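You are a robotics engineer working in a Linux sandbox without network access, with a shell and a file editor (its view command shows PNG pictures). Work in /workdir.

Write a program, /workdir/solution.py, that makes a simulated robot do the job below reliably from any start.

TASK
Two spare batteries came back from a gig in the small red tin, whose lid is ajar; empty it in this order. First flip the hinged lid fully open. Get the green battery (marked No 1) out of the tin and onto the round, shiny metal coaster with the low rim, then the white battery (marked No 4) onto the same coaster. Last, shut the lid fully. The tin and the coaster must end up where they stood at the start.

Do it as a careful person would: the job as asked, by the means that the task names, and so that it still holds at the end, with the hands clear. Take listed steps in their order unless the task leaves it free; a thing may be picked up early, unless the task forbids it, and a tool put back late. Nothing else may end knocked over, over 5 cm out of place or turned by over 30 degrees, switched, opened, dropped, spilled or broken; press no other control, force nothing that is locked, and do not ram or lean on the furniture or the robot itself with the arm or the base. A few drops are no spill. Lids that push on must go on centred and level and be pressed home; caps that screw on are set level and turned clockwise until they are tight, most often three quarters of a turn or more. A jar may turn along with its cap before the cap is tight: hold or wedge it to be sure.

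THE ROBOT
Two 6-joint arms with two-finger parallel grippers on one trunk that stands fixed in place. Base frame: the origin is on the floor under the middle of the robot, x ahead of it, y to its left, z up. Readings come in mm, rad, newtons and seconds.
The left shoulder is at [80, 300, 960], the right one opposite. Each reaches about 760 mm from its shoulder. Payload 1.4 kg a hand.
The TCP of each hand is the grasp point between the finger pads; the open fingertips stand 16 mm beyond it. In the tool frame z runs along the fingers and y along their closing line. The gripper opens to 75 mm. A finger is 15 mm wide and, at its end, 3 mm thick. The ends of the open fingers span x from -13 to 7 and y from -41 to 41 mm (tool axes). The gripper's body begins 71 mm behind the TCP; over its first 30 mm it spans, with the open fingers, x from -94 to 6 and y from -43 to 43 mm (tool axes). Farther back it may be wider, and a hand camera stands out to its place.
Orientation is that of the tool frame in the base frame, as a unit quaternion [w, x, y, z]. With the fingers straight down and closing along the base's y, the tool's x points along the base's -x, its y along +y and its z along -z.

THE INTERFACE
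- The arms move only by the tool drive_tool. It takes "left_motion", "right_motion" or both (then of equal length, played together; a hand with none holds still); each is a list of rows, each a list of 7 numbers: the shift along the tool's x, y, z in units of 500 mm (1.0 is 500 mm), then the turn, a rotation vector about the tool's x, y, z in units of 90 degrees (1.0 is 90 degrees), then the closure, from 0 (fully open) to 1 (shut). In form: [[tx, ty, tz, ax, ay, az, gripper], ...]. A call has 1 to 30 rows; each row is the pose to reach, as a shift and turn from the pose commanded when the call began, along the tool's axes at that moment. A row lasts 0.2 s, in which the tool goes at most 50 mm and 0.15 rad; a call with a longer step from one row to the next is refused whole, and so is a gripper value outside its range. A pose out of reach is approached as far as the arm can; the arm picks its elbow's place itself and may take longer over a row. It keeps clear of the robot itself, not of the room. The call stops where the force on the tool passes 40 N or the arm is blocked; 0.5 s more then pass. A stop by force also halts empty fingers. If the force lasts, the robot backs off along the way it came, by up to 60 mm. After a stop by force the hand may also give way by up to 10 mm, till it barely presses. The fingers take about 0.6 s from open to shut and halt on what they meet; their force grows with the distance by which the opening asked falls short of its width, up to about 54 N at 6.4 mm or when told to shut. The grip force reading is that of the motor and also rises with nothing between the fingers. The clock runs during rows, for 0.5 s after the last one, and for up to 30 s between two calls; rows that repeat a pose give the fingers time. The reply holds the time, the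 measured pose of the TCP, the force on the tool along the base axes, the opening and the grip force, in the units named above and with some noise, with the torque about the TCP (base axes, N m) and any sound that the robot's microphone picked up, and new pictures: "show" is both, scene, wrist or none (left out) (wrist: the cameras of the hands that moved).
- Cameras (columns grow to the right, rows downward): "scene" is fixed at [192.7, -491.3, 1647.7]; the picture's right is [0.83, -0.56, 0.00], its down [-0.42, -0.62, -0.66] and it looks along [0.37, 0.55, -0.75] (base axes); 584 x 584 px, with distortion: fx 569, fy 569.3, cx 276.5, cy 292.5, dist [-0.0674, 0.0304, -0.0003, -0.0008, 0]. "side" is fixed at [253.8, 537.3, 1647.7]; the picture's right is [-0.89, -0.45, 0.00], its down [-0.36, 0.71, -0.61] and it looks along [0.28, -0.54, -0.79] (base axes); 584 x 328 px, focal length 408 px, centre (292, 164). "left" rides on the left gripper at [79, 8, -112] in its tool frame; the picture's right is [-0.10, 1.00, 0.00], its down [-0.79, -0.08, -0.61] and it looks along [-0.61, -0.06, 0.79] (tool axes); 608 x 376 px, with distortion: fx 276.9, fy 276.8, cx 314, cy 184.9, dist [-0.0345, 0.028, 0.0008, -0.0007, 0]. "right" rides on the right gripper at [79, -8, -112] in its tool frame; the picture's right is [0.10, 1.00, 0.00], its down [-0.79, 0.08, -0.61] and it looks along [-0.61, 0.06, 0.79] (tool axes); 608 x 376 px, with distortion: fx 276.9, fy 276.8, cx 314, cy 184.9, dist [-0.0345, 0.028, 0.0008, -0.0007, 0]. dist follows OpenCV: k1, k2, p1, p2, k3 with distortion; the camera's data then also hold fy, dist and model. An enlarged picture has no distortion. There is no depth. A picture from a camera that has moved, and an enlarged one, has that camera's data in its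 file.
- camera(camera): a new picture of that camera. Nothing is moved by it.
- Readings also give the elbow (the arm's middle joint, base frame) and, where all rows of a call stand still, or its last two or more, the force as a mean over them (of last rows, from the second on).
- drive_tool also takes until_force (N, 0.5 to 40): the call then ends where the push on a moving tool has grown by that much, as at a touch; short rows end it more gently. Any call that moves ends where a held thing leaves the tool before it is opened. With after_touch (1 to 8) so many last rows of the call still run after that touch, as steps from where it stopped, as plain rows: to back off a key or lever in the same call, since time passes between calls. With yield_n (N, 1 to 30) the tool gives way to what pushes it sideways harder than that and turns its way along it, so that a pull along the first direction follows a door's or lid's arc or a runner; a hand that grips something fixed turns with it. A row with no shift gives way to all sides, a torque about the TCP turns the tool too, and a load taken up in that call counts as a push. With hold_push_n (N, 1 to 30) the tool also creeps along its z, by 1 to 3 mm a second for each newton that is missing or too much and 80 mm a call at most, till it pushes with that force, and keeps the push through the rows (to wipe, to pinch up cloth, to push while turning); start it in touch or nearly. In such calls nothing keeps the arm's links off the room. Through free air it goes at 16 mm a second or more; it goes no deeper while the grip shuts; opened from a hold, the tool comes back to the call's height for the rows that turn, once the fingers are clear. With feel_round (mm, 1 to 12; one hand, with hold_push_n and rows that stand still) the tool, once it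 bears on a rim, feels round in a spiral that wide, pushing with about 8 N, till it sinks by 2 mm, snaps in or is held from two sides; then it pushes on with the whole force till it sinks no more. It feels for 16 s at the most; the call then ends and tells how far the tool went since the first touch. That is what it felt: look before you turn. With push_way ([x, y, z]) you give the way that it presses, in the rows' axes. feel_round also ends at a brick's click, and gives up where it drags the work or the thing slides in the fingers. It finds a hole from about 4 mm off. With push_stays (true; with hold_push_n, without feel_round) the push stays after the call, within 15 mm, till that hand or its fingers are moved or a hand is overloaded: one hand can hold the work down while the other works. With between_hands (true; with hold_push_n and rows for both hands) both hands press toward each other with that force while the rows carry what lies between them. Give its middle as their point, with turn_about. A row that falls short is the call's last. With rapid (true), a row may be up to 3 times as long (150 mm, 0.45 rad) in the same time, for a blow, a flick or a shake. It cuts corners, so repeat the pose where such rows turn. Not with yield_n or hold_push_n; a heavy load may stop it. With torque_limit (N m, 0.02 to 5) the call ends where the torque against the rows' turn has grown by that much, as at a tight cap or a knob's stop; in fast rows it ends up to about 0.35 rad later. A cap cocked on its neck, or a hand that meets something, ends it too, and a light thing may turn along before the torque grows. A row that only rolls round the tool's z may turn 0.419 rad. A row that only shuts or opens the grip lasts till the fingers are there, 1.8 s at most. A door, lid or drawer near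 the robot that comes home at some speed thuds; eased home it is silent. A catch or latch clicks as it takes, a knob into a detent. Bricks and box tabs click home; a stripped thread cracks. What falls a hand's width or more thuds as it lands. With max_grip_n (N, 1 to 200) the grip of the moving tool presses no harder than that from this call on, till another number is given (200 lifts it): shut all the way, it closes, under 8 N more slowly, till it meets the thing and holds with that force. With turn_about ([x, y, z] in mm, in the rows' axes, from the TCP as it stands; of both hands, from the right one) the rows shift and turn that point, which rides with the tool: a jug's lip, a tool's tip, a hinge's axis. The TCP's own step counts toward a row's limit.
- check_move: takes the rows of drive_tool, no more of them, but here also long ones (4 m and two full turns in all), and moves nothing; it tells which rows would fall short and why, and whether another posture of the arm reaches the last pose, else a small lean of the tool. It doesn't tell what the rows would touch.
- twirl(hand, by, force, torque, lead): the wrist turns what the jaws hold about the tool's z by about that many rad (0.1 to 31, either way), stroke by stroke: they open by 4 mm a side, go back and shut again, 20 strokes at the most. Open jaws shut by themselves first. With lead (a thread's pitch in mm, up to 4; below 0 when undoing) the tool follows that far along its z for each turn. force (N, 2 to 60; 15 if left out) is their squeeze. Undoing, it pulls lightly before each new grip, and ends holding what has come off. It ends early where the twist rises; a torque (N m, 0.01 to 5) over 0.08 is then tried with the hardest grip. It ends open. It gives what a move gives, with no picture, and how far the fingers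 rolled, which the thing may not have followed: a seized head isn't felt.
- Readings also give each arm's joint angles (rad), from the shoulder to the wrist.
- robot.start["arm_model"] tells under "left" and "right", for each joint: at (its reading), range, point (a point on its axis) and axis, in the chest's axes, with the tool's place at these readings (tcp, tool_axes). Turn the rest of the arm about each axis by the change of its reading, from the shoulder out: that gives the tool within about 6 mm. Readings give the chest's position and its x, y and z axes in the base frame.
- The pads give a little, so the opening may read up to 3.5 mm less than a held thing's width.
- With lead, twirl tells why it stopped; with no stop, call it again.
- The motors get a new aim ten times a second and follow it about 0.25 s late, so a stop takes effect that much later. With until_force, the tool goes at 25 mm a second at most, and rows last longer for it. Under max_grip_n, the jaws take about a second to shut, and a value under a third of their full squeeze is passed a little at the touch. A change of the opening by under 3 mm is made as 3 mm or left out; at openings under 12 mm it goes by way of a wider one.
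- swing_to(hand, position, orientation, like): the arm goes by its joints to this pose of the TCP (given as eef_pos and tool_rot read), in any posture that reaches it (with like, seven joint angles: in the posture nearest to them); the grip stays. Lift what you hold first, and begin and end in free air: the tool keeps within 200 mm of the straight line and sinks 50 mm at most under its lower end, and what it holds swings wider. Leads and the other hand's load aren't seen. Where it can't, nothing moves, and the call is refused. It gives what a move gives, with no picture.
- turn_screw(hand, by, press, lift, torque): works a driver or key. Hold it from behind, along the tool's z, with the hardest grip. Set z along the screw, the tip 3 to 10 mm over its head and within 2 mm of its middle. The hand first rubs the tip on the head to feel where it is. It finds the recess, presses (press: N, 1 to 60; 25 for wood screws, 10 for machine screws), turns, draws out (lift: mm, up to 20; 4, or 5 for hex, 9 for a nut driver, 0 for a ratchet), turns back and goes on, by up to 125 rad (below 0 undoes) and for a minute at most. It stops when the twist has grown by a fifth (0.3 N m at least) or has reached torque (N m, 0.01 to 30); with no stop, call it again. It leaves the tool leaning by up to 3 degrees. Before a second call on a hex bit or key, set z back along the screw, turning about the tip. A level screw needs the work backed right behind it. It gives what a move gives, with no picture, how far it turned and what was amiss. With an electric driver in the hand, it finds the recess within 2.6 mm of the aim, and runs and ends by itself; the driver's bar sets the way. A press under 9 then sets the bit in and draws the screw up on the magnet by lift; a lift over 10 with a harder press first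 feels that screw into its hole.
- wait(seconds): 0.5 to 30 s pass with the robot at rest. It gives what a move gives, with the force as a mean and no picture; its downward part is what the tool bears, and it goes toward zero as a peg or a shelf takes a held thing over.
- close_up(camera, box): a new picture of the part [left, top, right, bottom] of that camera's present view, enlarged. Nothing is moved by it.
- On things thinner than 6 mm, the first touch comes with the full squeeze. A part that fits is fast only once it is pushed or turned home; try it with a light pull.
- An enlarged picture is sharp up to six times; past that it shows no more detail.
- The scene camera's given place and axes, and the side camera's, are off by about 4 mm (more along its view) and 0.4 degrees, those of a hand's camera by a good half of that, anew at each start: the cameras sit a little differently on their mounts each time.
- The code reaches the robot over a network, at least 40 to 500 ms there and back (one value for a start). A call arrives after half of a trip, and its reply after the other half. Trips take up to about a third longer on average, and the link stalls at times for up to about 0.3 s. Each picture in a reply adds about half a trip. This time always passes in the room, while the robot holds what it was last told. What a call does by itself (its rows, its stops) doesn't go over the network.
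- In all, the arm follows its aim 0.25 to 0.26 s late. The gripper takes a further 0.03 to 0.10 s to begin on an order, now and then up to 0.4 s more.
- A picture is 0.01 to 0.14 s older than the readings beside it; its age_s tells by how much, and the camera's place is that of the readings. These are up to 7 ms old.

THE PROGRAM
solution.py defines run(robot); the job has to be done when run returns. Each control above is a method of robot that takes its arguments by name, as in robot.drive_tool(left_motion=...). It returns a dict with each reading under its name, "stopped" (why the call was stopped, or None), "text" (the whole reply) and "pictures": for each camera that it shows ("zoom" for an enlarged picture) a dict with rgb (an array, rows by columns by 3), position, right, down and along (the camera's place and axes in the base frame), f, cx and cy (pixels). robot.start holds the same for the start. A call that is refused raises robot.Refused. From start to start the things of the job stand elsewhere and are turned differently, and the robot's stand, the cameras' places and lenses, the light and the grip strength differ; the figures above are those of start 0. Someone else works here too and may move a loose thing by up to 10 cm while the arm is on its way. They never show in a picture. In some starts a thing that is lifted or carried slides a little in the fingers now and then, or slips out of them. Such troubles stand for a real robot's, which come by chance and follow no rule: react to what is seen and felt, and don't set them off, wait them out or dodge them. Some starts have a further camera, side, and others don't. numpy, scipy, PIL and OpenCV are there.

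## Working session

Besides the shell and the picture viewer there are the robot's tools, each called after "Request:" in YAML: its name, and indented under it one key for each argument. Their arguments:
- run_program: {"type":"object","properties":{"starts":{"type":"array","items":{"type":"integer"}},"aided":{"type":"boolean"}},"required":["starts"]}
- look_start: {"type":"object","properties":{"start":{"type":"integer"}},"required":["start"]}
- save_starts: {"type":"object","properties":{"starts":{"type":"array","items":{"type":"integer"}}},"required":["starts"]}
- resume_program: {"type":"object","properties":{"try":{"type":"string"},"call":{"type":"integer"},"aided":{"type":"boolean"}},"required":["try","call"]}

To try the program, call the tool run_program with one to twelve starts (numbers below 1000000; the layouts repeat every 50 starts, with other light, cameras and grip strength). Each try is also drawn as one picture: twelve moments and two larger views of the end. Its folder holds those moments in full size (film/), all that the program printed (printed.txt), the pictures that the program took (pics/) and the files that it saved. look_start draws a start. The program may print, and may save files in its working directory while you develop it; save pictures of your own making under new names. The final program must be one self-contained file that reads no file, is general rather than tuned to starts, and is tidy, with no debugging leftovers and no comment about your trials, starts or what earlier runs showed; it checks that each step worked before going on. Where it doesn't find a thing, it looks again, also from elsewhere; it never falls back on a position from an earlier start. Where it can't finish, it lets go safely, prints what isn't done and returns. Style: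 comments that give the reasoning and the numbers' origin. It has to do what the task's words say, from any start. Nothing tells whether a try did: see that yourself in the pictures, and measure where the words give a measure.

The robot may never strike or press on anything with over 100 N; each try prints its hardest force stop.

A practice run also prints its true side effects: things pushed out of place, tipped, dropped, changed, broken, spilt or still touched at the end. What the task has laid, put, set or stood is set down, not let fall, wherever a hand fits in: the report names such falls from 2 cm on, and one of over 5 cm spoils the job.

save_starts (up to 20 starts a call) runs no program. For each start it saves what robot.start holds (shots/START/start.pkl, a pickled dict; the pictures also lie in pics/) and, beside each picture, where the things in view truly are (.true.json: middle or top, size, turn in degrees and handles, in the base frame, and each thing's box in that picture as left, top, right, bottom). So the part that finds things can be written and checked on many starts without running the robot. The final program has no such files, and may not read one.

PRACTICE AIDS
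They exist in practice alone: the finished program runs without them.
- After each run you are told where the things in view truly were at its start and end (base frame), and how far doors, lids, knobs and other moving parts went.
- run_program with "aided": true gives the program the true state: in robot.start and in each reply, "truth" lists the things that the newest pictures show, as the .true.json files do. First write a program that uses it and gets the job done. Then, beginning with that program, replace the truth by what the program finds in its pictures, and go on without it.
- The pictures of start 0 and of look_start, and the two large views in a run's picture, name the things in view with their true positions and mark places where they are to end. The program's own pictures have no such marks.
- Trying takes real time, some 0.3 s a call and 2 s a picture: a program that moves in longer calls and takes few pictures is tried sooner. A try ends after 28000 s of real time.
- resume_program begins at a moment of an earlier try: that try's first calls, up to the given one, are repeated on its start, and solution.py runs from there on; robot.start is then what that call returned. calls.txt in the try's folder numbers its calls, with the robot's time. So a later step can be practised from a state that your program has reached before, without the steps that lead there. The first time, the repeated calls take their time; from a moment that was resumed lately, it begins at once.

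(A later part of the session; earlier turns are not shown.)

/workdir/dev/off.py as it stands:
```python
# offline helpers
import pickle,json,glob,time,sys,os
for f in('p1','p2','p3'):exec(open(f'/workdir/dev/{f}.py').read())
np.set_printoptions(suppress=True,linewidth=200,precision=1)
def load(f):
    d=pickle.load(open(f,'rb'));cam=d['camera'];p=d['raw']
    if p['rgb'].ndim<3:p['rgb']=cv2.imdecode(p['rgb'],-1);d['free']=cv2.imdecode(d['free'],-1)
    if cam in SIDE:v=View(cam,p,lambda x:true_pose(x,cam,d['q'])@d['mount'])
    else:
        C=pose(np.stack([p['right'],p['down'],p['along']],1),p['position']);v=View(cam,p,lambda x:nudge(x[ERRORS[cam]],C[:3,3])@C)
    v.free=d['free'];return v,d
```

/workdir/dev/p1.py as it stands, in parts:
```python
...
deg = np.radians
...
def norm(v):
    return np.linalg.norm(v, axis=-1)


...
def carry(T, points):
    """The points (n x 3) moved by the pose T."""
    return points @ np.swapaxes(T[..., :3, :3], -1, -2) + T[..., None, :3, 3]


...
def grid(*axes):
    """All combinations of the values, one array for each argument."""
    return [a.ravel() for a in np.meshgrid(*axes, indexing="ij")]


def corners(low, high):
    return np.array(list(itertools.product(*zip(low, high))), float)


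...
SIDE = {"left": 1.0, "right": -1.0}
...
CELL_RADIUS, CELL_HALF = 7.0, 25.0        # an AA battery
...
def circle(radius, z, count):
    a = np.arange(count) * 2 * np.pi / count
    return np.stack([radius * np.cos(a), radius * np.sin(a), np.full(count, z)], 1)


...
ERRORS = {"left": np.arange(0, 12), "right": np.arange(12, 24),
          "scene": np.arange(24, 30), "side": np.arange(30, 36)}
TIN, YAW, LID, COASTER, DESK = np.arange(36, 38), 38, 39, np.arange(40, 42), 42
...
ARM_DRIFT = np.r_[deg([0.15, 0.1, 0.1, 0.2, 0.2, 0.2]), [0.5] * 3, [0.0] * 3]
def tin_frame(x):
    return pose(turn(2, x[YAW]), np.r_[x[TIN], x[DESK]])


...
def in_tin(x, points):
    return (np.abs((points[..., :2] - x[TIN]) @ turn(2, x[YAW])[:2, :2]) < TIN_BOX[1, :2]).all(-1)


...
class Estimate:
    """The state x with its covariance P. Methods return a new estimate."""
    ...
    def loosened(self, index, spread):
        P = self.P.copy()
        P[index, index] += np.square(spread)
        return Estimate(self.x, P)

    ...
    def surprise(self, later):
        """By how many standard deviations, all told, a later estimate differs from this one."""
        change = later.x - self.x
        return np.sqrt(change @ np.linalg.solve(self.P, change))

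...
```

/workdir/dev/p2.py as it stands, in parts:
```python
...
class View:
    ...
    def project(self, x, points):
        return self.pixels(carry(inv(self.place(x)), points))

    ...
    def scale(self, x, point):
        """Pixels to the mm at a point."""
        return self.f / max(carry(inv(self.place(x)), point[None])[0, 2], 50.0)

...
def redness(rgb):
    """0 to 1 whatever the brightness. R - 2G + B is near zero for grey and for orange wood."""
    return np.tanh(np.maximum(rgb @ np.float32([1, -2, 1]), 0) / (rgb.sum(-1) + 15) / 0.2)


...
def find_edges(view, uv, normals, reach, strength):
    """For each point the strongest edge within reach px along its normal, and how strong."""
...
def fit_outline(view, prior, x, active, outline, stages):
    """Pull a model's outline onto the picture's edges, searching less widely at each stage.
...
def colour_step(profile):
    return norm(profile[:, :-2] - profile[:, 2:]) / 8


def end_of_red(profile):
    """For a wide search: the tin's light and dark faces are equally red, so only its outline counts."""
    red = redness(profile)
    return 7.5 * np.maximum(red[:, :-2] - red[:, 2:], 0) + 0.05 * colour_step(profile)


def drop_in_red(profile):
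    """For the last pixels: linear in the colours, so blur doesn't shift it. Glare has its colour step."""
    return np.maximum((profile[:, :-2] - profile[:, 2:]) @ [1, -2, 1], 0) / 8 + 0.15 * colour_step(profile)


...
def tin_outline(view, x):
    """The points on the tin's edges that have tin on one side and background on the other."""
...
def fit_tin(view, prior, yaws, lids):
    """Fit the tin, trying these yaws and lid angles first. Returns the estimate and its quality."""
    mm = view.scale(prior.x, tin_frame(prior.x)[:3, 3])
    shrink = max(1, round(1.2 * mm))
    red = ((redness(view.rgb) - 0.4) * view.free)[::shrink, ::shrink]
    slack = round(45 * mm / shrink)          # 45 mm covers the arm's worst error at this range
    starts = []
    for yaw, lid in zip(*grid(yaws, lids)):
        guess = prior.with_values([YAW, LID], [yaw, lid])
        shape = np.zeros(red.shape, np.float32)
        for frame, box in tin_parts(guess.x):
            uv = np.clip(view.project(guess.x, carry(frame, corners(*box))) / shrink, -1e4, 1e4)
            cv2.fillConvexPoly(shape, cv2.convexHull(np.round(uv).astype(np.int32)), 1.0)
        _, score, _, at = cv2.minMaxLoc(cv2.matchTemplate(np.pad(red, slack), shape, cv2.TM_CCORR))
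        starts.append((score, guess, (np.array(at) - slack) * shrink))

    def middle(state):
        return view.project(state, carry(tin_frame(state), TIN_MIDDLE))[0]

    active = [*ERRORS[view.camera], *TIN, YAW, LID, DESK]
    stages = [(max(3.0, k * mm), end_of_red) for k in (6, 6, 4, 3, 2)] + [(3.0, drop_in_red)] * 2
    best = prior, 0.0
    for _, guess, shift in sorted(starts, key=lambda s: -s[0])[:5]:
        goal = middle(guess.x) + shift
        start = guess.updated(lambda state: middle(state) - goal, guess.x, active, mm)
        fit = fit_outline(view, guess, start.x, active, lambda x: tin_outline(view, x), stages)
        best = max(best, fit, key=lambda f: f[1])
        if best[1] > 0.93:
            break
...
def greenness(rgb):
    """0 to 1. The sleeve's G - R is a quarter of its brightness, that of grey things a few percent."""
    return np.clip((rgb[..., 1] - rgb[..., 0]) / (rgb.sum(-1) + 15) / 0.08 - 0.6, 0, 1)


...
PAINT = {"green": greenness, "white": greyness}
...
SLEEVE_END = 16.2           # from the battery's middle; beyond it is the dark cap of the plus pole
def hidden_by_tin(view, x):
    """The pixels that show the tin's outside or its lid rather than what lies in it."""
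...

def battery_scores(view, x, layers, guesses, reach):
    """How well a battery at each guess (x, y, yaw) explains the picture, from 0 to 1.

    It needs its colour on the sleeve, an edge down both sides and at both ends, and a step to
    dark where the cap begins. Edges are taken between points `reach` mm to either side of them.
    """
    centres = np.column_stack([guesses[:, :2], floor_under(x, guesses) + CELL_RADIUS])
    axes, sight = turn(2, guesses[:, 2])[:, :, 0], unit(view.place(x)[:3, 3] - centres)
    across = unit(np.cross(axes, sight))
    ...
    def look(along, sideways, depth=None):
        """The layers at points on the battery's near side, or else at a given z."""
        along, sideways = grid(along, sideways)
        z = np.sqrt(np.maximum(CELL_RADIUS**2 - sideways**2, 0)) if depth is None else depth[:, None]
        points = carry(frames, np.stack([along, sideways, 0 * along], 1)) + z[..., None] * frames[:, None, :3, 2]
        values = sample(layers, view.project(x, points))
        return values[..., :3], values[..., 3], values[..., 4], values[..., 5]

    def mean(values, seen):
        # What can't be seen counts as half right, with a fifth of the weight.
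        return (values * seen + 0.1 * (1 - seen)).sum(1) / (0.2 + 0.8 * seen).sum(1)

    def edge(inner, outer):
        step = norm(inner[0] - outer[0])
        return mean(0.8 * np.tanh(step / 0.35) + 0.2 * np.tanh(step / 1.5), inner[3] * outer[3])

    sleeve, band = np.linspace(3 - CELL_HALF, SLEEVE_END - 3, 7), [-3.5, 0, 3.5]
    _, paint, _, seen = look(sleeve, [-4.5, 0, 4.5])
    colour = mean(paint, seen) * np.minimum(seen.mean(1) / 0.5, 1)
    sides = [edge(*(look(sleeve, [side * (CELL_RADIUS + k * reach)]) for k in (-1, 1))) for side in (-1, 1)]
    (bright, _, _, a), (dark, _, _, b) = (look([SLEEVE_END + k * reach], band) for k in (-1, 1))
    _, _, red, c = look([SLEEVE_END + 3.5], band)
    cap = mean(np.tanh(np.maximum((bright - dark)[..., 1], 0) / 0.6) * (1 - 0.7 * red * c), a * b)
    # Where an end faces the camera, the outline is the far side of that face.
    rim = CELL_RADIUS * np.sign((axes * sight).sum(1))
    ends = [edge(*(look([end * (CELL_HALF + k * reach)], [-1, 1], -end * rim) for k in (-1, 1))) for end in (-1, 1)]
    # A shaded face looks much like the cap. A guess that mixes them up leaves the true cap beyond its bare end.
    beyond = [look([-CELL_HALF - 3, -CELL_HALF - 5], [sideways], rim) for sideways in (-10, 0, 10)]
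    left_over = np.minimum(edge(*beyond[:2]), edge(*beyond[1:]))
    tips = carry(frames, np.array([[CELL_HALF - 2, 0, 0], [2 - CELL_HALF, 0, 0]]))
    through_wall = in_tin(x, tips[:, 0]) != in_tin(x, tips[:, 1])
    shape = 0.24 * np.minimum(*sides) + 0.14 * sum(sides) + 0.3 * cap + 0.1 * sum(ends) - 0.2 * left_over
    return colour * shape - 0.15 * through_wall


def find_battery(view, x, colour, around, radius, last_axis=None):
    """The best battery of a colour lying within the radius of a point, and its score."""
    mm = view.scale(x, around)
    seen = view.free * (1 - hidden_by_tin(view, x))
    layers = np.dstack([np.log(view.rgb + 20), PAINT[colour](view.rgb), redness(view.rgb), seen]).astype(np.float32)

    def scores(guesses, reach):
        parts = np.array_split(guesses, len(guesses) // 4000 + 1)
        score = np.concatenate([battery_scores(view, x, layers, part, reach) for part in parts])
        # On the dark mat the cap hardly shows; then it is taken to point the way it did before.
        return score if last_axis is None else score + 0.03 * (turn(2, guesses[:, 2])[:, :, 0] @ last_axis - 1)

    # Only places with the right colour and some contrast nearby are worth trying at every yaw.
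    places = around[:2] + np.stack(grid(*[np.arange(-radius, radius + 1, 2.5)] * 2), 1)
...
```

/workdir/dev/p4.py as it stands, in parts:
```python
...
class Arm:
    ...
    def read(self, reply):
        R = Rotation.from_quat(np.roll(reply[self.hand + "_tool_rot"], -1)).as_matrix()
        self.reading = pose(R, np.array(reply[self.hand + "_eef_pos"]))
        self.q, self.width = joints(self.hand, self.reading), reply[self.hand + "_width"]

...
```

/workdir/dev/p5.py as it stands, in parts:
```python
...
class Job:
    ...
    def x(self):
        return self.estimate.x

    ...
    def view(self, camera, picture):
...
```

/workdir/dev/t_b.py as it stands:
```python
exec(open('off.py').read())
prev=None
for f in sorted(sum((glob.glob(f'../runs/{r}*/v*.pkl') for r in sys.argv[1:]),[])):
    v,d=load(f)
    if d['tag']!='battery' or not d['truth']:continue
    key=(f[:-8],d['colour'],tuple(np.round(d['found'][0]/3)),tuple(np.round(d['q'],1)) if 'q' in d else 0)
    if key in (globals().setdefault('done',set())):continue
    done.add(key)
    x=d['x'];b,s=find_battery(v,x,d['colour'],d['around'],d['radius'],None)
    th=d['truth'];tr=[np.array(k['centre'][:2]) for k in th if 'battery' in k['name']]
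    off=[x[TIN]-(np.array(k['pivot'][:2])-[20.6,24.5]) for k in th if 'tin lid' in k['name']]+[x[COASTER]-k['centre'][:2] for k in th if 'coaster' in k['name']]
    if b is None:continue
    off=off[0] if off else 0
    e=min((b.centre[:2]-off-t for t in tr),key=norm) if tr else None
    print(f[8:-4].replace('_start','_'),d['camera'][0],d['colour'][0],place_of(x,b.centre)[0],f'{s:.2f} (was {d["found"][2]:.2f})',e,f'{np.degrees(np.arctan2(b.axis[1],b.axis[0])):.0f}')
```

```bash
cd /workdir/dev; cat > t_b2.py <<'EOF'
exec(open('off.py').read())
src=open('p2.py').read()
a=src.index('def battery_scores');b=src.index('def find_battery')
exec(src[a:b].replace("    return colour * shape","    if len(guesses)<3:print('colour',colour.round(2),'sides',np.round(sides,2).T.ravel(),'cap',cap.round(2),'ends',np.round(ends,2).T.ravel(),'left',left_over,through_wall)\n    return colour * shape"))
np.set_printoptions(precision=2);ims=[]
for f in sys.argv[1:]:
    v,d=load(f'../runs/{f}.pkl');x=d['x']
    seen=v.free*(1-hidden_by_tin(v,x))
    layers=np.dstack([np.log(v.rgb+20),PAINT[d['colour']](v.rgb),redness(v.rgb),seen]).astype(np.float32)
    c,ax,s=d['found'];r=[]
    for dx,y0 in((0,0),(-9,180)):
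        G=np.stack(grid(c[0]+dx+np.arange(-2,2,.4),c[1]+np.arange(-2,2,.4),deg(y0+np.arange(-5,6))),1);sc=battery_scores(v,x,layers,G,1.0);r.append(G[sc.argmax()])
    print(f,battery_scores(v,x,layers,np.array(r),1.0),battery_scores(v,x,layers,np.array(r),2.5))
    u=v.project(x,c[None])[0].astype(int);im=(v.rgb*(0.6+0.4*seen[...,None])).astype(np.uint8)
    ims.append(cv2.resize(np.pad(im,((80,80),(80,80),(0,0)))[u[1]:u[1]+160,u[0]:u[0]+160],None,fx=2,fy=2))
cv2.imwrite('/tmp/a.png',np.hstack(ims)[...,::-1])
EOF
python3 t_b2.py 012_start0/v11 014_start2/v14 015_start21/v12 015_start48/v11
```

```text
colour [0.99 1.  ] sides [0.86 0.98 0.94 0.79] cap [0.53 0.73] ends [0.78 0.65 0.74 0.5 ] left [0.5  0.54] [False False]
colour [0.99 1.  ] sides [0.94 0.98 0.98 0.94] cap [0.66 0.79] ends [0.5  0.86 0.9  0.5 ] left [0.5  0.54] [False False]
012_start0/v11 [0.66 0.67] [0.72 0.76]
colour [1. 1.] sides [0.89 0.97 0.95 0.84] cap [0.6  0.79] ends [0.83 0.44 0.8  0.5 ] left [0.5  0.34] [False False]
colour [1. 1.] sides [0.94 0.97 0.97 0.94] cap [0.64 0.88] ends [0.5  0.85 0.89 0.5 ] left [0.5  0.34] [False False]
014_start2/v14 [0.68 0.75] [0.72 0.83]
colour [1. 1.] sides [0.93 0.95 0.95 0.92] cap [0.69 0.77] ends [0.5  0.69 0.89 0.6 ] left [0.5  0.52] [False False]
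colour [1. 1.] sides [0.95 0.97 0.97 0.95] cap [0.73 0.85] ends [0.5  0.95 0.93 0.5 ] left [0.5  0.52] [False False]
015_start21/v12 [0.72 0.76] [0.76 0.79]
colour [1. 1.] sides [0.9  0.95 0.89 0.82] cap [0.62 0.75] ends [0.85 0.62 0.83 0.5 ] left [0.5  0.38] [False False]
colour [1. 1.] sides [0.95 0.97 0.97 0.96] cap [0.69 0.81] ends [0.5  0.88 0.91 0.5 ] left [0.5  0.38] [False False]
015_start48/v11 [0.71 0.72] [0.75 0.81]
```

View /tmp/a.png

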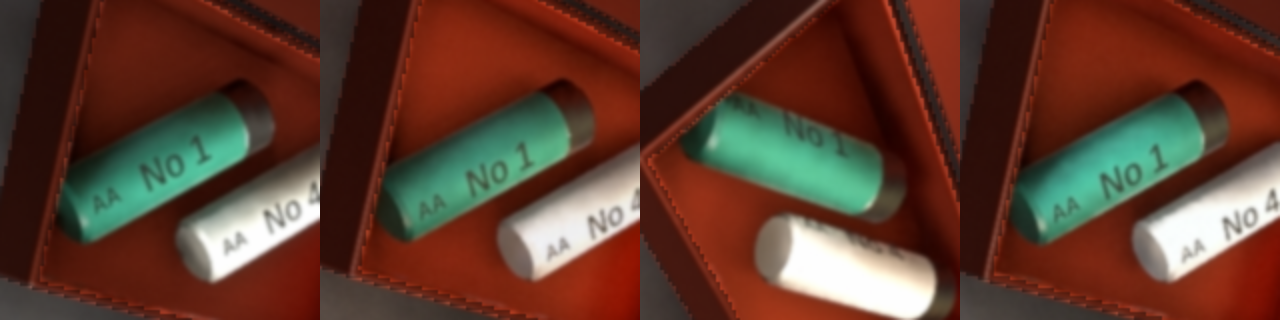

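```bash
cd /workdir/dev; python3 - <<'EOF'
s=open('p2.py').read()
s=s.replace('''    def mean(values, seen):
        # What can't be seen counts as half right, with a fifth of the weight.
        return (values * seen + 0.1 * (1 - seen)).sum(1) / (0.2 + 0.8 * seen).sum(1)

    def edge(inner, outer):
        step = norm(inner[0] - outer[0])
        return mean(0.8 * np.tanh(step / 0.35) + 0.2 * np.tanh(step / 1.5), inner[3] * outer[3])
''','''    def mean(values, seen, unseen=0.5):
        # What can't be seen counts with a fifth of the weight.
        return (values * seen + 0.2 * unseen * (1 - seen)).sum(1) / (0.2 + 0.8 * seen).sum(1)

    def edge(inner, outer, unseen=0.5):
        step = norm(inner[0] - outer[0])
        return mean(0.8 * np.tanh(step / 0.35) + 0.2 * np.tanh(step / 1.5), inner[3] * outer[3], unseen)
''')
s=s.replace('''    _, _, red, c = look([SLEEVE_END + 3.5], band)
    cap = mean(np.tanh(np.maximum((bright - dark)[..., 1], 0) / 0.6) * (1 - 0.7 * red * c), a * b)
''','''    _, _, tint, c = look([SLEEVE_END + 3], band)
    cap = mean(np.tanh(np.maximum((bright - dark)[..., 1], 0) / 0.6) * (1 - 0.8 * tint * c), a * b)
''')
s=s.replace("np.minimum(edge(*beyond[:2]), edge(*beyond[1:]))","np.minimum(edge(*beyond[:2], 0), edge(*beyond[1:], 0))")
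s=s.replace('''    tips = carry(frames, np.array([[CELL_HALF - 2, 0, 0], [2 - CELL_HALF, 0, 0]]))
    through_wall = in_tin(x, tips[:, 0]) != in_tin(x, tips[:, 1])
''','''    inside = in_tin(x, carry(frames, corners([-CELL_HALF, -6, 0], [CELL_HALF, 6, 0])))
    through_wall = inside.any(1) & ~inside.all(1)
''')
s=s.replace('''    layers = np.dstack([np.log(view.rgb + 20), PAINT[colour](view.rgb), redness(view.rgb), seen]).astype(np.float32)
''','''    tint = redness(view.rgb)**6 + greenness(view.rgb)       # the cap is grey, but mirrors some of the tin's red
    layers = np.dstack([np.log(view.rgb + 20), PAINT[colour](view.rgb), tint, seen]).astype(np.float32)
''')
open('p2.py','w').write(s)
s=open('t_b2.py').read()
s=s.replace("redness(v.rgb),seen","redness(v.rgb)**6+greenness(v.rgb),seen")
open('t_b2.py','w').write(s)
EOF
python3 t_b2.py 012_start0/v11 014_start2/v14 015_start21/v12 015_start48/v11;  python3 t_b.py 011 012 014 015 | paste - - | sed 's/(was [0-9.]*)//g'
```

```text
colour [0.99 0.95] sides [0.86 0.98 0.92 0.85] cap [0.59 0.57] ends [0.78 0.65 0.9  0.5 ] left [0.   0.75] [False False]
colour [0.99 0.95] sides [0.94 0.98 0.98 0.93] cap [0.75 0.71] ends [0.5  0.86 0.92 0.5 ] left [0.   0.75] [False False]
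012_start0/v11 [0.78 0.58] [0.85 0.66]
colour [1.   0.99] sides [0.85 0.95 0.8  0.77] cap [0.73 0.78] ends [0.84 0.41 0.86 0.5 ] left [0.   0.26] [False False]
colour [1.   0.99] sides [0.94 0.98 0.97 0.94] cap [0.79 0.91] ends [0.5  0.87 0.9  0.5 ] left [0.   0.26] [False False]
014_start2/v14 [0.8  0.72] [0.87 0.85]
colour [1.   0.94] sides [0.93 0.95 0.89 0.9 ] cap [0.74 0.75] ends [0.5  0.85 0.75 0.29] left [0.   0.45] [False  True]
colour [1.   0.94] sides [0.95 0.97 0.97 0.93] cap [0.86 0.83] ends [0.5  0.96 0.93 0.55] left [0.   0.45] [False  True]
015_start21/v12 [0.84 0.51] [0.9 0.6]
colour [1. 1.] sides [0.9  0.95 0.82 0.8 ] cap [0.71 0.53] ends [0.85 0.62 0.89 0.5 ] left [0.   0.37] [False False]
colour [1. 1.] sides [0.95 0.97 0.97 0.96] cap [0.79 0.63] ends [0.5  0.88 0.91 0.5 ] left [0.   0.37] [False False]
015_start48/v11 [0.83 0.64] [0.88 0.76]
011_17/v12 r g t 0.89  [0.3 0.7] -1	011_17/v13 r w t 0.95  [-0.2  0.5] -2
011_17/v15 l w c 0.25  [ -15.7 -141.4] 151	011_17/v17 l g t 0.74  [0.5 0.3] -2
011_17/v18 l w t 0.88  [-0.1  0.4] 1	011_17/v27 l g c 0.73  [ 0.6 -0.8] -22
011_17/v28 l w c 0.39  [ 20.4 -30.6] 84	011_17/v30 l w t 0.89  [ 0.4 -0.1] -2
011_17/v32 l g c 0.77  [ 0.5 -0.6] -25	011_17/v33 l w c 0.38  [ 29.2 -25.1] 120
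011_17/v35 l w t 0.89  [ 0.4 -0.5] -5	011_17/v44 l w c 0.88  [-0.5 -0.2] -23
012_0/v11 l g t 0.78  [-0.1 -0.1] 0	012_0/v12 l w t 0.85  [-0.4  0.8] -4
012_0/v14 l w c 0.38  [ 77.9 -76.2] 132	012_0/v16 l g t 0.85  [-0.2 -0.6] -4
012_0/v17 l w t 0.85  [-0.2 -1. ] -2	012_0/v26 l w c 0.45  [ 78.7 -79.4] 150
012_0/v28 l w t 0.97  [-0.5  0.6] -2	012_0/v29 s g m 0.61  [-0.4 -0.9] 48
012_0/v30 l g m 0.75  [ 2.2 -3.5] 46	012_0/v31 l g m 0.73  [4.9 0.4] 47
012_0/v32 l g m 0.75  [ 4.7 -0.5] 47	012_0/v34 l g m 0.74  [ 4.8 -1.3] 46
012_0/v35 l g m 0.75  [ 3.6 -1. ] 47	014_2/v14 l g t 0.81  [-0.1 -0.3] -2
014_2/v15 l w t 0.88  [-0.4  0.3] -2	014_2/v18 l g t 0.84  [ 0.  -0.1] -0
014_2/v19 l w t 0.86  [-0.6  0.2] -0	014_2/v25 l g m 0.86  [-2.2 -3.6] 0
014_2/v27 r g m 0.81  [-0.4 -1.8] 2	014_2/v28 r g m 0.81  [ 0.8 -4.4] 5
014_2/v30 l g m 0.87  [-1.  -1.5] 2	014_2/v37 l g c 0.79  [-3.  -1.1] 4
014_2/v39 l w t 0.86  [-0.4 -2.1] -2	014_2/v43 l w t 0.86  [-0.4 -1.2] -2
014_2/v49 l w m 0.93  [-2.2 -3.5] -17	014_2/v60 l w c 0.80  [-2.3 -1.7] 14
014_21/v12 r g t 0.89  [ 0.  -0.1] -2	014_21/v13 r w t 0.92  [-0.5  0.3] -2
015_21/v12 r g t 0.85  [0.  0.6] -2	015_21/v13 r w t 0.87  [ 0.5 -0.1] -1
015_21/v15 r g t 0.85  [-0.1  0.8] -2	015_21/v16 r w t 0.86  [ 0.5 -0.2] -2
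015_21/v19 r w t 0.88  [0.4 0.2] -1	015_4/v12 r g t 0.86  [-0.5  0.5] -2
015_4/v13 r w t 0.82  [0.7 0.9] -5	015_4/v19 r w t 0.80  [0.4 0.3] -3
015_48/v11 l g t 0.84  [-0.1 -0.2] -4	015_48/v12 l w t 0.90  [-0.2 -0.1] -2
015_48/v15 l g t 0.87  [-0.1 -0.2] -0	015_48/v16 l w t 0.87  [-0.5 -1.1] -4
015_48/v20 l g m 0.78  [-0.2  0.3] 0	015_6/v16 r g t 0.87  [0.2 0.8] -2
015_6/v17 r w t 0.88  [0.8 0.2] -1	015_6/v25 r g t 0.87  [0.2 0.8] -2
015_6/v34 r g t 0.87  [0.3 0.9] -2	
```

```bash
cd /workdir/dev; cat > t_t.py <<'EOF'
exec(open('off.py').read())
if os.environ.get('PATCH'):exec(open(os.environ['PATCH']).read())
done=set();qs=[]
for f in sorted(sum((glob.glob(f'../runs/{r}*/v*.pkl') for r in sys.argv[1:]),[])):
    v,d=load(f)
    if d['tag']!='tin':continue
    key=(f[:-8],d['camera'],tuple(np.round(d['q']*5)) if 'q' in d else 0,round(d['fitted'][0][LID]))
    if key in done or (d['any_yaw'] and d['camera'] in SIDE):continue
    done.add(key)
    pr=Estimate(*d['prior']);pr=pr.loosened(ERRORS[d['camera']],ARM_DRIFT) if d['camera'] in SIDE else pr
    e,q=fit_tin(v,pr,pr.x[YAW]+deg(np.arange(0,360,15) if d['any_yaw'] else [0]),d['lids']);qs.append(q)
    print(f[9:-4].replace('start','').replace('/v','/'),d['camera'][:2],f'{q:.2f} {np.degrees(e.x[LID]):.1f}',end=' | ')
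print('\nmean',np.mean(qs).round(3),np.sort(qs)[:10].round(2).tolist())
EOF
python3 t_t.py 011 012 014 015
```

```text
11_17/01 sc 0.99 29.7 | 11_17/03 si 1.00 29.8 | 11_17/07 ri 0.99 29.9 | 11_17/08 ri 0.99 29.6 | 11_17/10 ri 0.89 113.6 | 11_17/16 le 0.92 113.8 | 11_17/19 le 1.00 114.1 | 11_17/36 le 0.98 114.3 | 11_17/46 le 0.96 114.5 | 11_17/47 le 1.00 0.4 | 12_0/01 sc 0.98 29.7 | 12_0/03 si 1.00 29.9 | 12_0/07 le 1.00 29.8 | 12_0/08 le 1.00 29.7 | 12_0/09 le 0.98 114.6 | 12_0/10 le 0.99 114.6 | 12_0/15 le 0.99 114.7 | 12_0/18 le 1.00 114.7 | 12_0/27 le 0.88 114.7 | 14_2/01 sc 0.99 29.3 | 14_2/03 si 0.93 29.8 | 14_2/07 le 0.99 29.8 | 14_2/08 le 1.00 29.8 | 14_2/10 le 0.97 111.9 | 14_2/11 le 0.99 111.9 | 14_2/17 le 0.99 113.2 | 14_2/20 le 0.99 113.2 | 14_2/44 le 1.00 113.2 | 14_2/62 le 0.85 113.4 | 14_2/63 le 1.00 -0.2 | 14_21/01 sc 0.94 29.8 | 14_21/03 si 0.74 29.9 | 14_21/07 ri 0.99 29.9 | 14_21/08 ri 0.99 29.8 | 14_21/10 ri 0.97 115.6 | 15_21/01 sc 0.94 29.8 | 15_21/03 si 0.74 29.9 | 15_21/07 ri 0.99 29.9 | 15_21/08 ri 0.99 29.8 | 15_21/10 ri 0.95 115.8 | 15_4/01 sc 0.94 29.9 | 15_4/03 si 1.00 29.9 | 15_4/07 ri 0.96 29.9 | 15_4/08 ri 1.00 29.8 | 15_4/10 ri 0.91 115.3 | 15_4/23 ri 0.93 115.4 | 15_48/01 sc 0.99 29.4 | 15_48/03 si 0.99 30.0 | 15_48/07 le 0.99 29.9 | 15_48/08 le 0.98 29.8 | 15_48/09 le 0.98 113.6 | 15_48/14 le 0.99 113.5 | 15_48/17 le 0.99 113.5 | 15_48/18 le 0.87 113.5 | 15_48/21 ri 0.66 113.5 | 15_48/23 ri 0.43 112.0 | 15_48/29 sc 1.00 113.4 | 15_6/01 sc 0.01 28.5 | 15_6/02 sc 0.91 29.4 | 15_6/04 si 0.99 30.0 | 15_6/11 ri 1.00 30.0 | 15_6/12 ri 1.00 29.8 | 15_6/14 ri 0.84 114.1 | 
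mean 0.934 [0.01, 0.43, 0.66, 0.74, 0.74, 0.84, 0.85, 0.87, 0.88, 0.89]
```

```bash
cd /workdir/dev; cat > t_tv.py <<'EOF'
exec(open('off.py').read())
if os.environ.get('PATCH'):exec(open(os.environ['PATCH']).read())
ims=[]
for f in sys.argv[1:]:
    v,d=load(f'../runs/{f}.pkl')
    pr=Estimate(*d['prior']);pr=pr.loosened(ERRORS[d['camera']],ARM_DRIFT) if d['camera'] in SIDE else pr
    e,q=fit_tin(v,pr,pr.x[YAW]+deg(np.arange(0,360,15) if d['any_yaw'] else [0]),d['lids']);x=e.x
    px,n=tin_outline(v,x);uv=px(x);fd,pk=find_edges(v,uv,n,3.0,drop_in_red);ok=(np.abs(((uv-fd)*n).sum(1))<1.3)&(pk>0.3)
    im=np.ascontiguousarray(d['raw']['rgb']).copy()
    for (a,b),o,p in zip(uv,ok,pk):cv2.circle(im,(int(a*8),int(b*8)),8,(0,255,0) if o else (0,80,255) if p>0.3 else (255,0,255),-1,cv2.LINE_AA,3)
    ims.append(cv2.resize(im,(608,376)) if im.shape[:2]!=(376,608) else im);print(f,round(q,2),np.degrees(x[LID]).round(1))
ims+=[ims[0]*0]*(len(ims)%2)
cv2.imwrite('/tmp/a.png',np.vstack([np.hstack(ims[i:i+2]) for i in range(0,len(ims),2)])[...,::-1])
EOF
python3 t_tv.py 015_start48/v21 015_start48/v23 015_start6/v14 015_start48/v18
```

```text
015_start48/v21 0.66 113.5
015_start48/v23 0.43 112.0
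015_start6/v14 0.84 114.1
015_start48/v18 0.87 113.5
```

View /tmp/a.png

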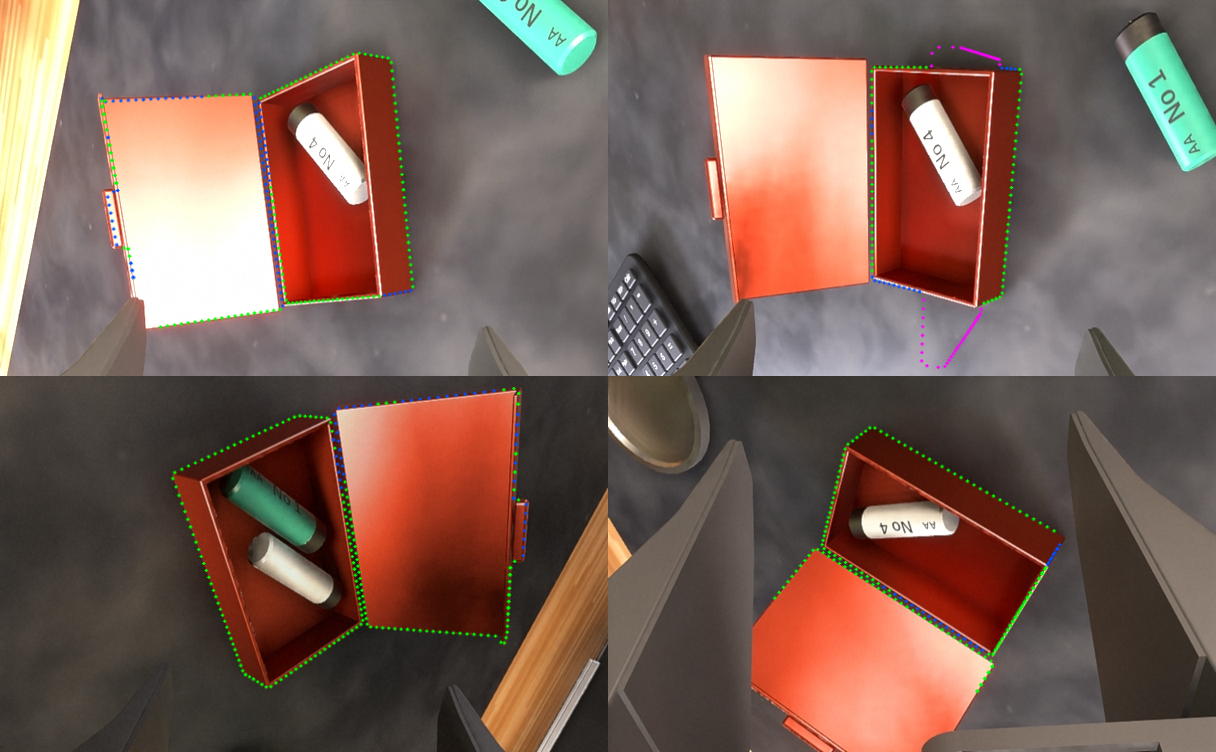

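```bash
cd /workdir/dev; python3 - <<'EOF'
s=open('p2.py').read()
s=s.replace("return 7.5 * np.maximum(red[:, :-2] - red[:, 2:], 0) + 0.05 * colour_step(profile)","return np.maximum(7.5 * (red[:, :-2] - red[:, 2:]) + 0.05 * colour_step(profile), 0)")
s=s.replace("return np.maximum((profile[:, :-2] - profile[:, 2:]) @ [1, -2, 1], 0) / 8 + 0.15 * colour_step(profile)","return np.maximum((profile[:, :-2] - profile[:, 2:]) @ [1, -2, 1] / 8 + 0.15 * colour_step(profile), 0)")
s=s.replace('''    red = ((redness(view.rgb) - 0.4) * view.free)[::shrink, ::shrink]
''','''    # Glare can turn much of the lid white, so what is far brighter than the mat counts a little too.
    glare = 0.55 * np.clip(2 * view.rgb[..., 0] / (np.median(view.rgb[..., 0]) + 5) - 3, 0, 1)
    red = ((np.maximum(redness(view.rgb), glare) - 0.4) * view.free)[::shrink, ::shrink].astype(np.float32)
''')
s=s.replace("for k in (6, 6, 4, 3, 2)] + [(3.0, drop_in_red)] * 2","for k in (6, 6, 4, 3, 2)] + [(k, drop_in_red) for k in (5.0, 4.0, 3.0)]")
open('p2.py','w').write(s)
EOF
python3 t_t.py 011 012 014 015; python3 t_tv.py 015_start48/v21 015_start48/v22 015_start6/v14 015_start48/v26
```

```text
11_17/01 sc 0.97 29.8 | 11_17/03 si 1.00 29.8 | 11_17/07 ri 0.98 29.8 | 11_17/08 ri 0.99 29.6 | 11_17/10 ri 0.90 113.6 | 11_17/16 le 1.00 113.8 | 11_17/19 le 1.00 114.1 | 11_17/36 le 0.98 114.3 | 11_17/46 le 0.97 114.5 | 11_17/47 le 1.00 0.3 | 12_0/01 sc 0.95 29.7 | 12_0/03 si 1.00 29.9 | 12_0/07 le 1.00 29.8 | 12_0/08 le 1.00 29.7 | 12_0/09 le 0.98 114.6 | 12_0/10 le 0.99 114.6 | 12_0/15 le 0.99 114.7 | 12_0/18 le 1.00 114.7 | 12_0/27 le 0.88 114.7 | 14_2/01 sc 0.99 29.2 | 14_2/03 si 0.91 29.9 | 14_2/07 le 1.00 29.8 | 14_2/08 le 1.00 29.8 | 14_2/10 le 0.98 111.9 | 14_2/11 le 0.99 111.9 | 14_2/17 le 0.99 113.2 | 14_2/20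 le 0.99 113.2 | 14_2/44 le 1.00 113.2 | 14_2/62 le 0.87 113.4 | 14_2/63 le 0.99 -0.2 | 14_21/01 sc 0.94 29.8 | 14_21/03 si 0.62 29.9 | 14_21/07 ri 0.96 29.9 | 14_21/08 ri 0.99 29.8 | 14_21/10 ri 0.97 115.6 | 15_21/01 sc 0.94 29.8 | 15_21/03 si 0.60 29.9 | 15_21/07 ri 0.96 29.9 | 15_21/08 ri 0.99 29.8 | 15_21/10 ri 0.95 115.8 | 15_4/01 sc 0.94 29.8 | 15_4/03 si 1.00 29.9 | 15_4/07 ri 0.97 29.9 | 15_4/08 ri 1.00 29.8 | 15_4/10 ri 0.92 115.3 | 15_4/23 ri 0.93 115.4 | 15_48/01 sc 0.99 29.4 | 15_48/03 si 0.99 30.0 | 15_48/07 le 1.00 29.9 | 15_48/08 le 0.98 29.8 | 15_48/09 le 0.98 113.6 | 15_48/14 le 0.99 113.5 | 15_48/17 le 1.00 113.5 | 15_48/18 le 0.82 113.5 | 15_48/21 ri 0.56 113.5 | 15_48/23 ri 0.37 111.6 | 15_48/29 sc 1.00 113.4 | 15_6/01 sc 0.16 32.9 | 15_6/02 sc 0.90 29.4 | 15_6/04 si 0.93 30.0 | 15_6/11 ri 0.97 30.0 | 15_6/12 ri 1.00 29.9 | 15_6/14 ri 0.87 113.6 | 
mean 0.928 [0.16, 0.37, 0.56, 0.6, 0.62, 0.82, 0.87, 0.87, 0.88, 0.9]
015_start48/v21 0.56 113.5
015_start48/v22 0.72 112.2
015_start6/v14 0.87 113.6
015_start48/v26 0.87 114.9
```

View /tmp/a.png

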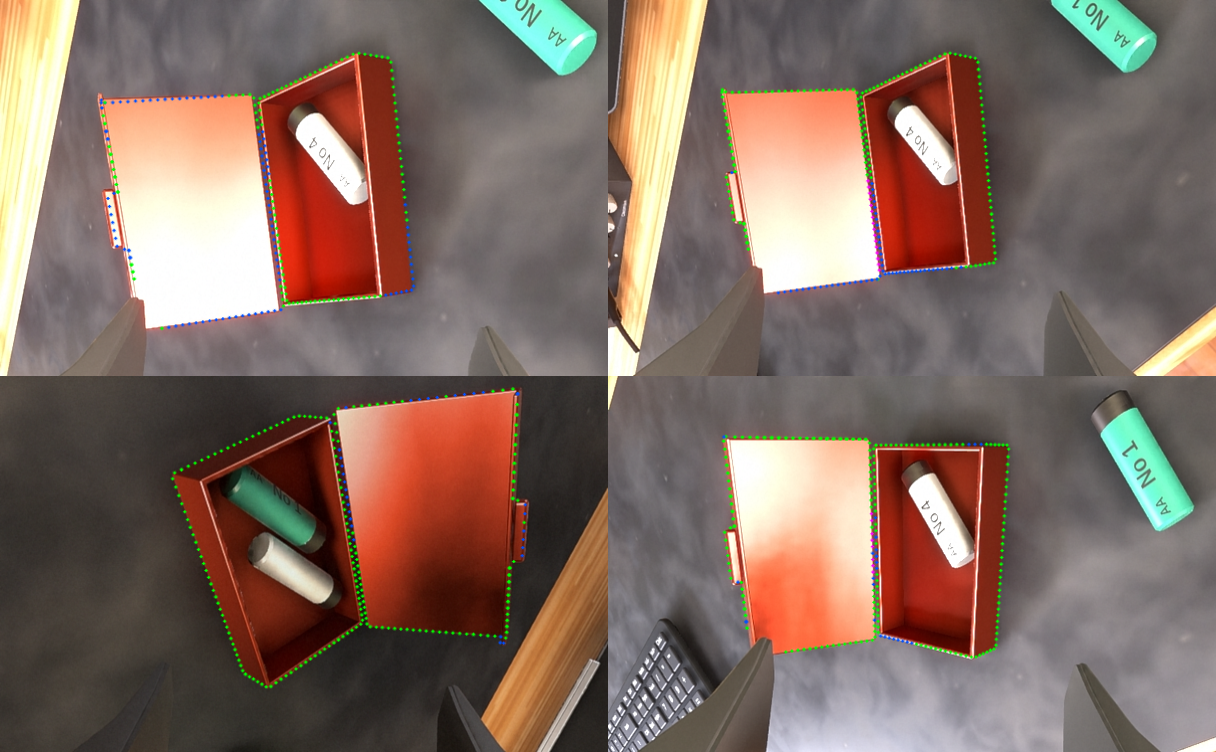

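```bash
cd /workdir/dev; for k in a b c; do cat > /tmp/p$k.py <<EOF
V='$k'
def burnt(rgb):return np.clip((rgb[...,0]-215)/35,0,1)
def end_of_red(profile):
    red=np.maximum(redness(profile),burnt(profile))
    return 7.5*np.maximum(red[:,:-2]-red[:,2:],0)+0.05*colour_step(profile)
def drop_in_red(profile):
    red=profile@[1,-2,1]+100*burnt(profile) if V!='c' else np.maximum(profile@[1,-2,1],120*burnt(profile))
    d=(red[:,:-2]-red[:,2:])/8
    return np.maximum(d+0.15*colour_step(profile),0) if V=='b' else np.maximum(d,0)+0.15*colour_step(profile)
EOF
PATCH=/tmp/p$k.py python3 t_t.py 011 012 014 015 | tr '|' '\n' | awk '$3<0.9 || /mean/' | tr '\n' '|'; echo; PATCH=/tmp/p$k.py python3 t_tv.py 015_start48/v21 015_start48/v22 015_start48/v25 015_start48/v26; done
```

```text
 11_17/10 ri 0.79 113.9 | 11_17/36 le 0.84 114.3 | 12_0/27 le 0.73 114.7 | 14_2/44 le 0.85 113.2 | 14_2/62 le 0.87 113.4 | 14_21/01 sc 0.87 29.2 | 14_21/03 si 0.52 29.9 | 15_21/01 sc 0.87 29.2 | 15_21/03 si 0.52 29.9 | 15_21/10 ri 0.88 115.8 | 15_4/10 ri 0.88 114.0 | 15_4/23 ri 0.86 115.4 | 15_48/18 le 0.75 113.5 | 15_48/21 ri 0.73 113.5 | 15_48/23 ri 0.35 111.7 | 15_6/01 sc 0.26 22.9 | 15_6/04 si 0.88 30.1 | 15_6/14 ri 0.81 113.7 | |mean 0.911 [0.26, 0.35, 0.52, 0.52, 0.73, 0.73, 0.75, 0.79, 0.81, 0.84]|
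015_start48/v21 0.73 113.5
015_start48/v22 0.83 116.0
015_start48/v25 0.7 112.7
015_start48/v26 0.79 108.7
 11_17/10 ri 0.79 113.9 | 11_17/36 le 0.84 114.3 | 12_0/27 le 0.73 114.7 | 14_2/44 le 0.85 113.2 | 14_2/62 le 0.87 113.4 | 14_21/01 sc 0.87 29.2 | 14_21/03 si 0.52 29.9 | 15_21/01 sc 0.87 29.2 | 15_21/03 si 0.52 29.9 | 15_21/10 ri 0.88 115.8 | 15_4/10 ri 0.88 114.0 | 15_4/23 ri 0.86 115.4 | 15_48/18 le 0.75 113.5 | 15_48/21 ri 0.73 113.5 | 15_48/23 ri 0.35 111.7 | 15_6/01 sc 0.22 22.8 | 15_6/04 si 0.88 30.1 | 15_6/14 ri 0.81 113.6 | |mean 0.91 [0.22, 0.35, 0.52, 0.52, 0.73, 0.73, 0.75, 0.79, 0.81, 0.84]|
015_start48/v21 0.73 113.5
015_start48/v22 0.83 116.1
015_start48/v25 0.7 112.7
015_start48/v26 0.79 108.8
 11_17/10 ri 0.87 113.7 | 12_0/27 le 0.78 114.7 | 14_2/62 le 0.88 113.4 | 14_21/03 si 0.48 29.9 | 15_21/03 si 0.48 29.9 | 15_48/18 le 0.79 113.5 | 15_48/21 ri 0.72 113.5 | 15_48/23 ri 0.33 111.6 | 15_6/01 sc 0.27 22.8 | 15_6/14 ri 0.87 113.8 | |mean 0.927 [0.27, 0.33, 0.48, 0.48, 0.72, 0.78, 0.79, 0.87, 0.87, 0.88]|
015_start48/v21 0.72 113.5
015_start48/v22 0.76 107.3
015_start48/v25 0.69 112.8
015_start48/v26 0.78 108.3
```

```bash
cd /workdir/dev; for k in 0.15 0.3 0.6; do cat > /tmp/p$k.py <<EOF
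def end_of_red(profile):
    red=redness(profile)
    return np.maximum(7.5*(red[:,:-2]-red[:,2:])+0.05*colour_step(profile),0)
def drop_in_red(profile):
    return np.maximum((profile[:, :-2] - profile[:, 2:]) @ [1, -2, 1], 0) / 8 + $k * colour_step(profile)
EOF
PATCH=/tmp/p$k.py python3 t_t.py 011 012 014 015 | tr '|' '\n' | awk '$3<0.9 || /mean/' | tr '\n' '|'; echo; PATCH=/tmp/p$k.py python3 t_tv.py 015_start48/v21 015_start48/v22 015_start48/v25 015_start48/v26; done
```

```text
 11_17/10 ri 0.88 113.6 | 12_0/27 le 0.88 114.7 | 14_2/62 le 0.87 113.4 | 14_21/03 si 0.60 29.9 | 15_21/03 si 0.60 29.9 | 15_48/18 le 0.86 113.5 | 15_48/21 ri 0.64 113.5 | 15_48/23 ri 0.36 111.6 | 15_6/01 sc 0.15 32.8 | 15_6/14 ri 0.88 113.8 | |mean 0.934 [0.15, 0.36, 0.6, 0.6, 0.64, 0.86, 0.87, 0.88, 0.88, 0.88]|
015_start48/v21 0.64 113.5
015_start48/v22 0.92 114.5
015_start48/v25 0.62 113.3
015_start48/v26 0.88 114.2
 11_17/10 ri 0.83 114.2 | 12_0/27 le 0.85 114.7 | 14_2/62 le 0.89 113.4 | 14_21/03 si 0.60 29.9 | 15_21/03 si 0.60 29.9 | 15_48/18 le 0.84 113.5 | 15_48/21 ri 0.62 113.5 | 15_48/23 ri 0.36 111.4 | 15_6/01 sc 0.14 19.1 | 15_6/14 ri 0.86 113.6 | |mean 0.93 [0.14, 0.36, 0.6, 0.6, 0.62, 0.83, 0.84, 0.85, 0.86, 0.89]|
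015_start48/v21 0.62 113.5
015_start48/v22 0.89 114.6
015_start48/v25 0.59 113.8
015_start48/v26 0.91 116.5
 11_17/10 ri 0.89 115.0 | 12_0/27 le 0.84 114.7 | 14_2/62 le 0.85 113.4 | 14_21/03 si 0.47 29.9 | 15_21/03 si 0.49 29.9 | 15_48/18 le 0.82 113.5 | 15_48/21 ri 0.64 113.5 | 15_48/23 ri 0.50 111.4 | 15_6/01 sc 0.17 32.5 | 15_6/14 ri 0.79 114.9 | |mean 0.92 [0.17, 0.47, 0.49, 0.5, 0.64, 0.79, 0.82, 0.84, 0.85, 0.89]|
015_start48/v21 0.64 113.5
015_start48/v22 0.92 113.8
015_start48/v25 0.59 113.9
015_start48/v26 0.82 113.0
```

```bash
cd /workdir/dev; python3 - <<'EOF'
s=open('p2.py').read()
s=s.replace("return np.maximum((profile[:, :-2] - profile[:, 2:]) @ [1, -2, 1] / 8 + 0.15 * colour_step(profile), 0)","return np.maximum((profile[:, :-2] - profile[:, 2:]) @ [1, -2, 1], 0) / 8 + 0.15 * colour_step(profile)")
open('p2.py','w').write(s)
EOF
cat > /tmp/e.py <<'EOF'
exec(open('off.py').read())
for f in ('21','25'):
  v,d=load(f'../runs/015_start48/v{f}.pkl');pr=Estimate(*d['prior']).loosened(ERRORS['right'],ARM_DRIFT)
  for name,p in [('as is',pr),('lid',pr.loosened([LID],[.1])),('tin',pr.loosened([*TIN,YAW],[10,10,.1])),('desk',pr.loosened([DESK],[10])),('all',pr.loosened([*TIN,YAW,LID,DESK],[10,10,.1,.1,10]))]:
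    e,q=fit_tin(v,p,[p.x[YAW]],d['lids']);x=e.x
    o=f'{f} {name} q {q:.2f} s {p.surprise(e):.1f} lid {np.degrees(x[LID]):.1f}'
    act=[*ERRORS['right'],*TIN,YAW,LID,DESK]
    for st in ([(8.0,drop_in_red)]*2+[(5.,drop_in_red),(3.,drop_in_red)],[(3.,drop_in_red)]*6):
        e2,q2=fit_outline(v,p,x,act,lambda x:tin_outline(v,x),st);o+=f' | {q2:.2f} s {p.surprise(e2):.1f}'
    print(o,v.scale(x,tin_frame(x)[:3,3]).round(1),np.degrees(x[ERRORS['right']][:6]),x[ERRORS['right']][6:9])
EOF
python3 /tmp/e.py
```

```text
21 as is q 0.64 s 1.3 lid 113.5 | 0.87 s 1.0 | 0.65 s 1.3 2.3 [ 0.  -0.2 -0.  -0.5 -0.2 -0.1] [-2.5 -2.6 -0.9]
21 lid q 0.71 s 1.2 lid 109.3 | 0.83 s 0.9 | 0.87 s 1.0 2.3 [ 0.1 -0.2 -0.1 -0.  -0.3 -0.2] [-1.8 -1.5  0. ]
21 tin q 0.91 s 1.0 lid 113.5 | 0.91 s 1.0 | 0.91 s 1.0 2.3 [ 0.  -0.1 -0.1  0.5 -0.6 -1.4] [-0.2  0.2  0.8]
21 desk q 0.88 s 1.0 lid 113.5 | 0.87 s 1.0 | 0.89 s 1.0 2.3 [ 0.1  0.   0.   0.5 -0.9 -0.7] [-0.5  1.3  0.3]
21 all q 0.78 s 1.3 lid 110.2 | 0.68 s 0.7 | 0.78 s 1.3 2.3 [ 0.  -0.1 -0.1 -1.4 -0.4  0.5] [-0.9 -0.7 -0.6]
25 as is q 0.62 s 2.9 lid 113.3 | 0.52 s 2.4 | 0.56 s 2.5 2.3 [-0.2 -0.3 -0.1  1.5  0.1 -4.2] [ 0.2 -0.1  2.2]
25 lid q 0.63 s 2.5 lid 112.9 | 0.60 s 2.5 | 0.61 s 2.5 2.3 [-0.2 -0.3 -0.1  1.5  0.1 -4.2] [ 0.2 -0.1  2.1]
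25 tin q 0.65 s 2.4 lid 113.1 | 0.59 s 1.6 | 0.63 s 1.4 2.3 [-0.  -0.3 -0.1  1.5  0.2 -4.1] [0. 0. 2.]
25 desk q 0.62 s 2.4 lid 113.2 | 0.60 s 2.1 | 0.61 s 2.1 2.3 [-0.2 -0.2 -0.   1.5  0.  -4.3] [ 0.3 -0.1  1.7]
25 all q 0.94 s 0.9 lid 114.4 | 0.94 s 0.9 | 0.94 s 0.9 2.3 [-0.  -0.2 -0.   1.5  0.3 -4.1] [0.  0.  1.6]
```

```bash
cd /workdir/dev; python3 - <<'EOF'
s=open('p2.py').read()
s=s.replace("[(max(3.0, k * mm), end_of_red) for k in (6, 6, 4, 3, 2)] + [(k, drop_in_red) for k in (5.0, 4.0, 3.0)]","[(max(3.0, k * mm), strength) for strength, reaches in\n              ((end_of_red, (6, 6, 4, 3)), (drop_in_red, (3.5, 3.5, 2, 0, 0))) for k in reaches]")
open('p2.py','w').write(s)
EOF
python3 t_t.py 011 012 014 015 | tr '|' '\n' | awk '$3<0.9 || /mean/' | tr '\n' '|'; echo;python3 t_tv.py 015_start48/v21 015_start48/v22 015_start48/v25 015_start48/v26;  python3 t_tv.py 015_start21/v03 015_start21/v01 012_start0/v27 015_start48/v21
```

```text
 11_17/10 ri 0.88 113.7 | 12_0/27 le 0.88 114.7 | 14_2/62 le 0.87 113.4 | 14_21/03 si 0.63 29.9 | 15_21/03 si 0.61 29.9 | 15_48/18 le 0.86 113.5 | 15_48/21 ri 0.88 113.5 | 15_48/23 ri 0.44 112.0 | 15_6/01 sc 0.14 18.8 | 15_6/14 ri 0.89 113.8 | |mean 0.939 [0.14, 0.44, 0.61, 0.63, 0.86, 0.87, 0.88, 0.88, 0.88, 0.89]|
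015_start48/v21 0.88 113.5
015_start48/v22 0.92 114.4
015_start48/v25 0.62 113.3
015_start48/v26 0.89 114.1
015_start21/v03 0.61 29.9
015_start21/v01 0.94 29.8
012_start0/v27 0.88 114.7
015_start48/v21 0.88 113.5
```

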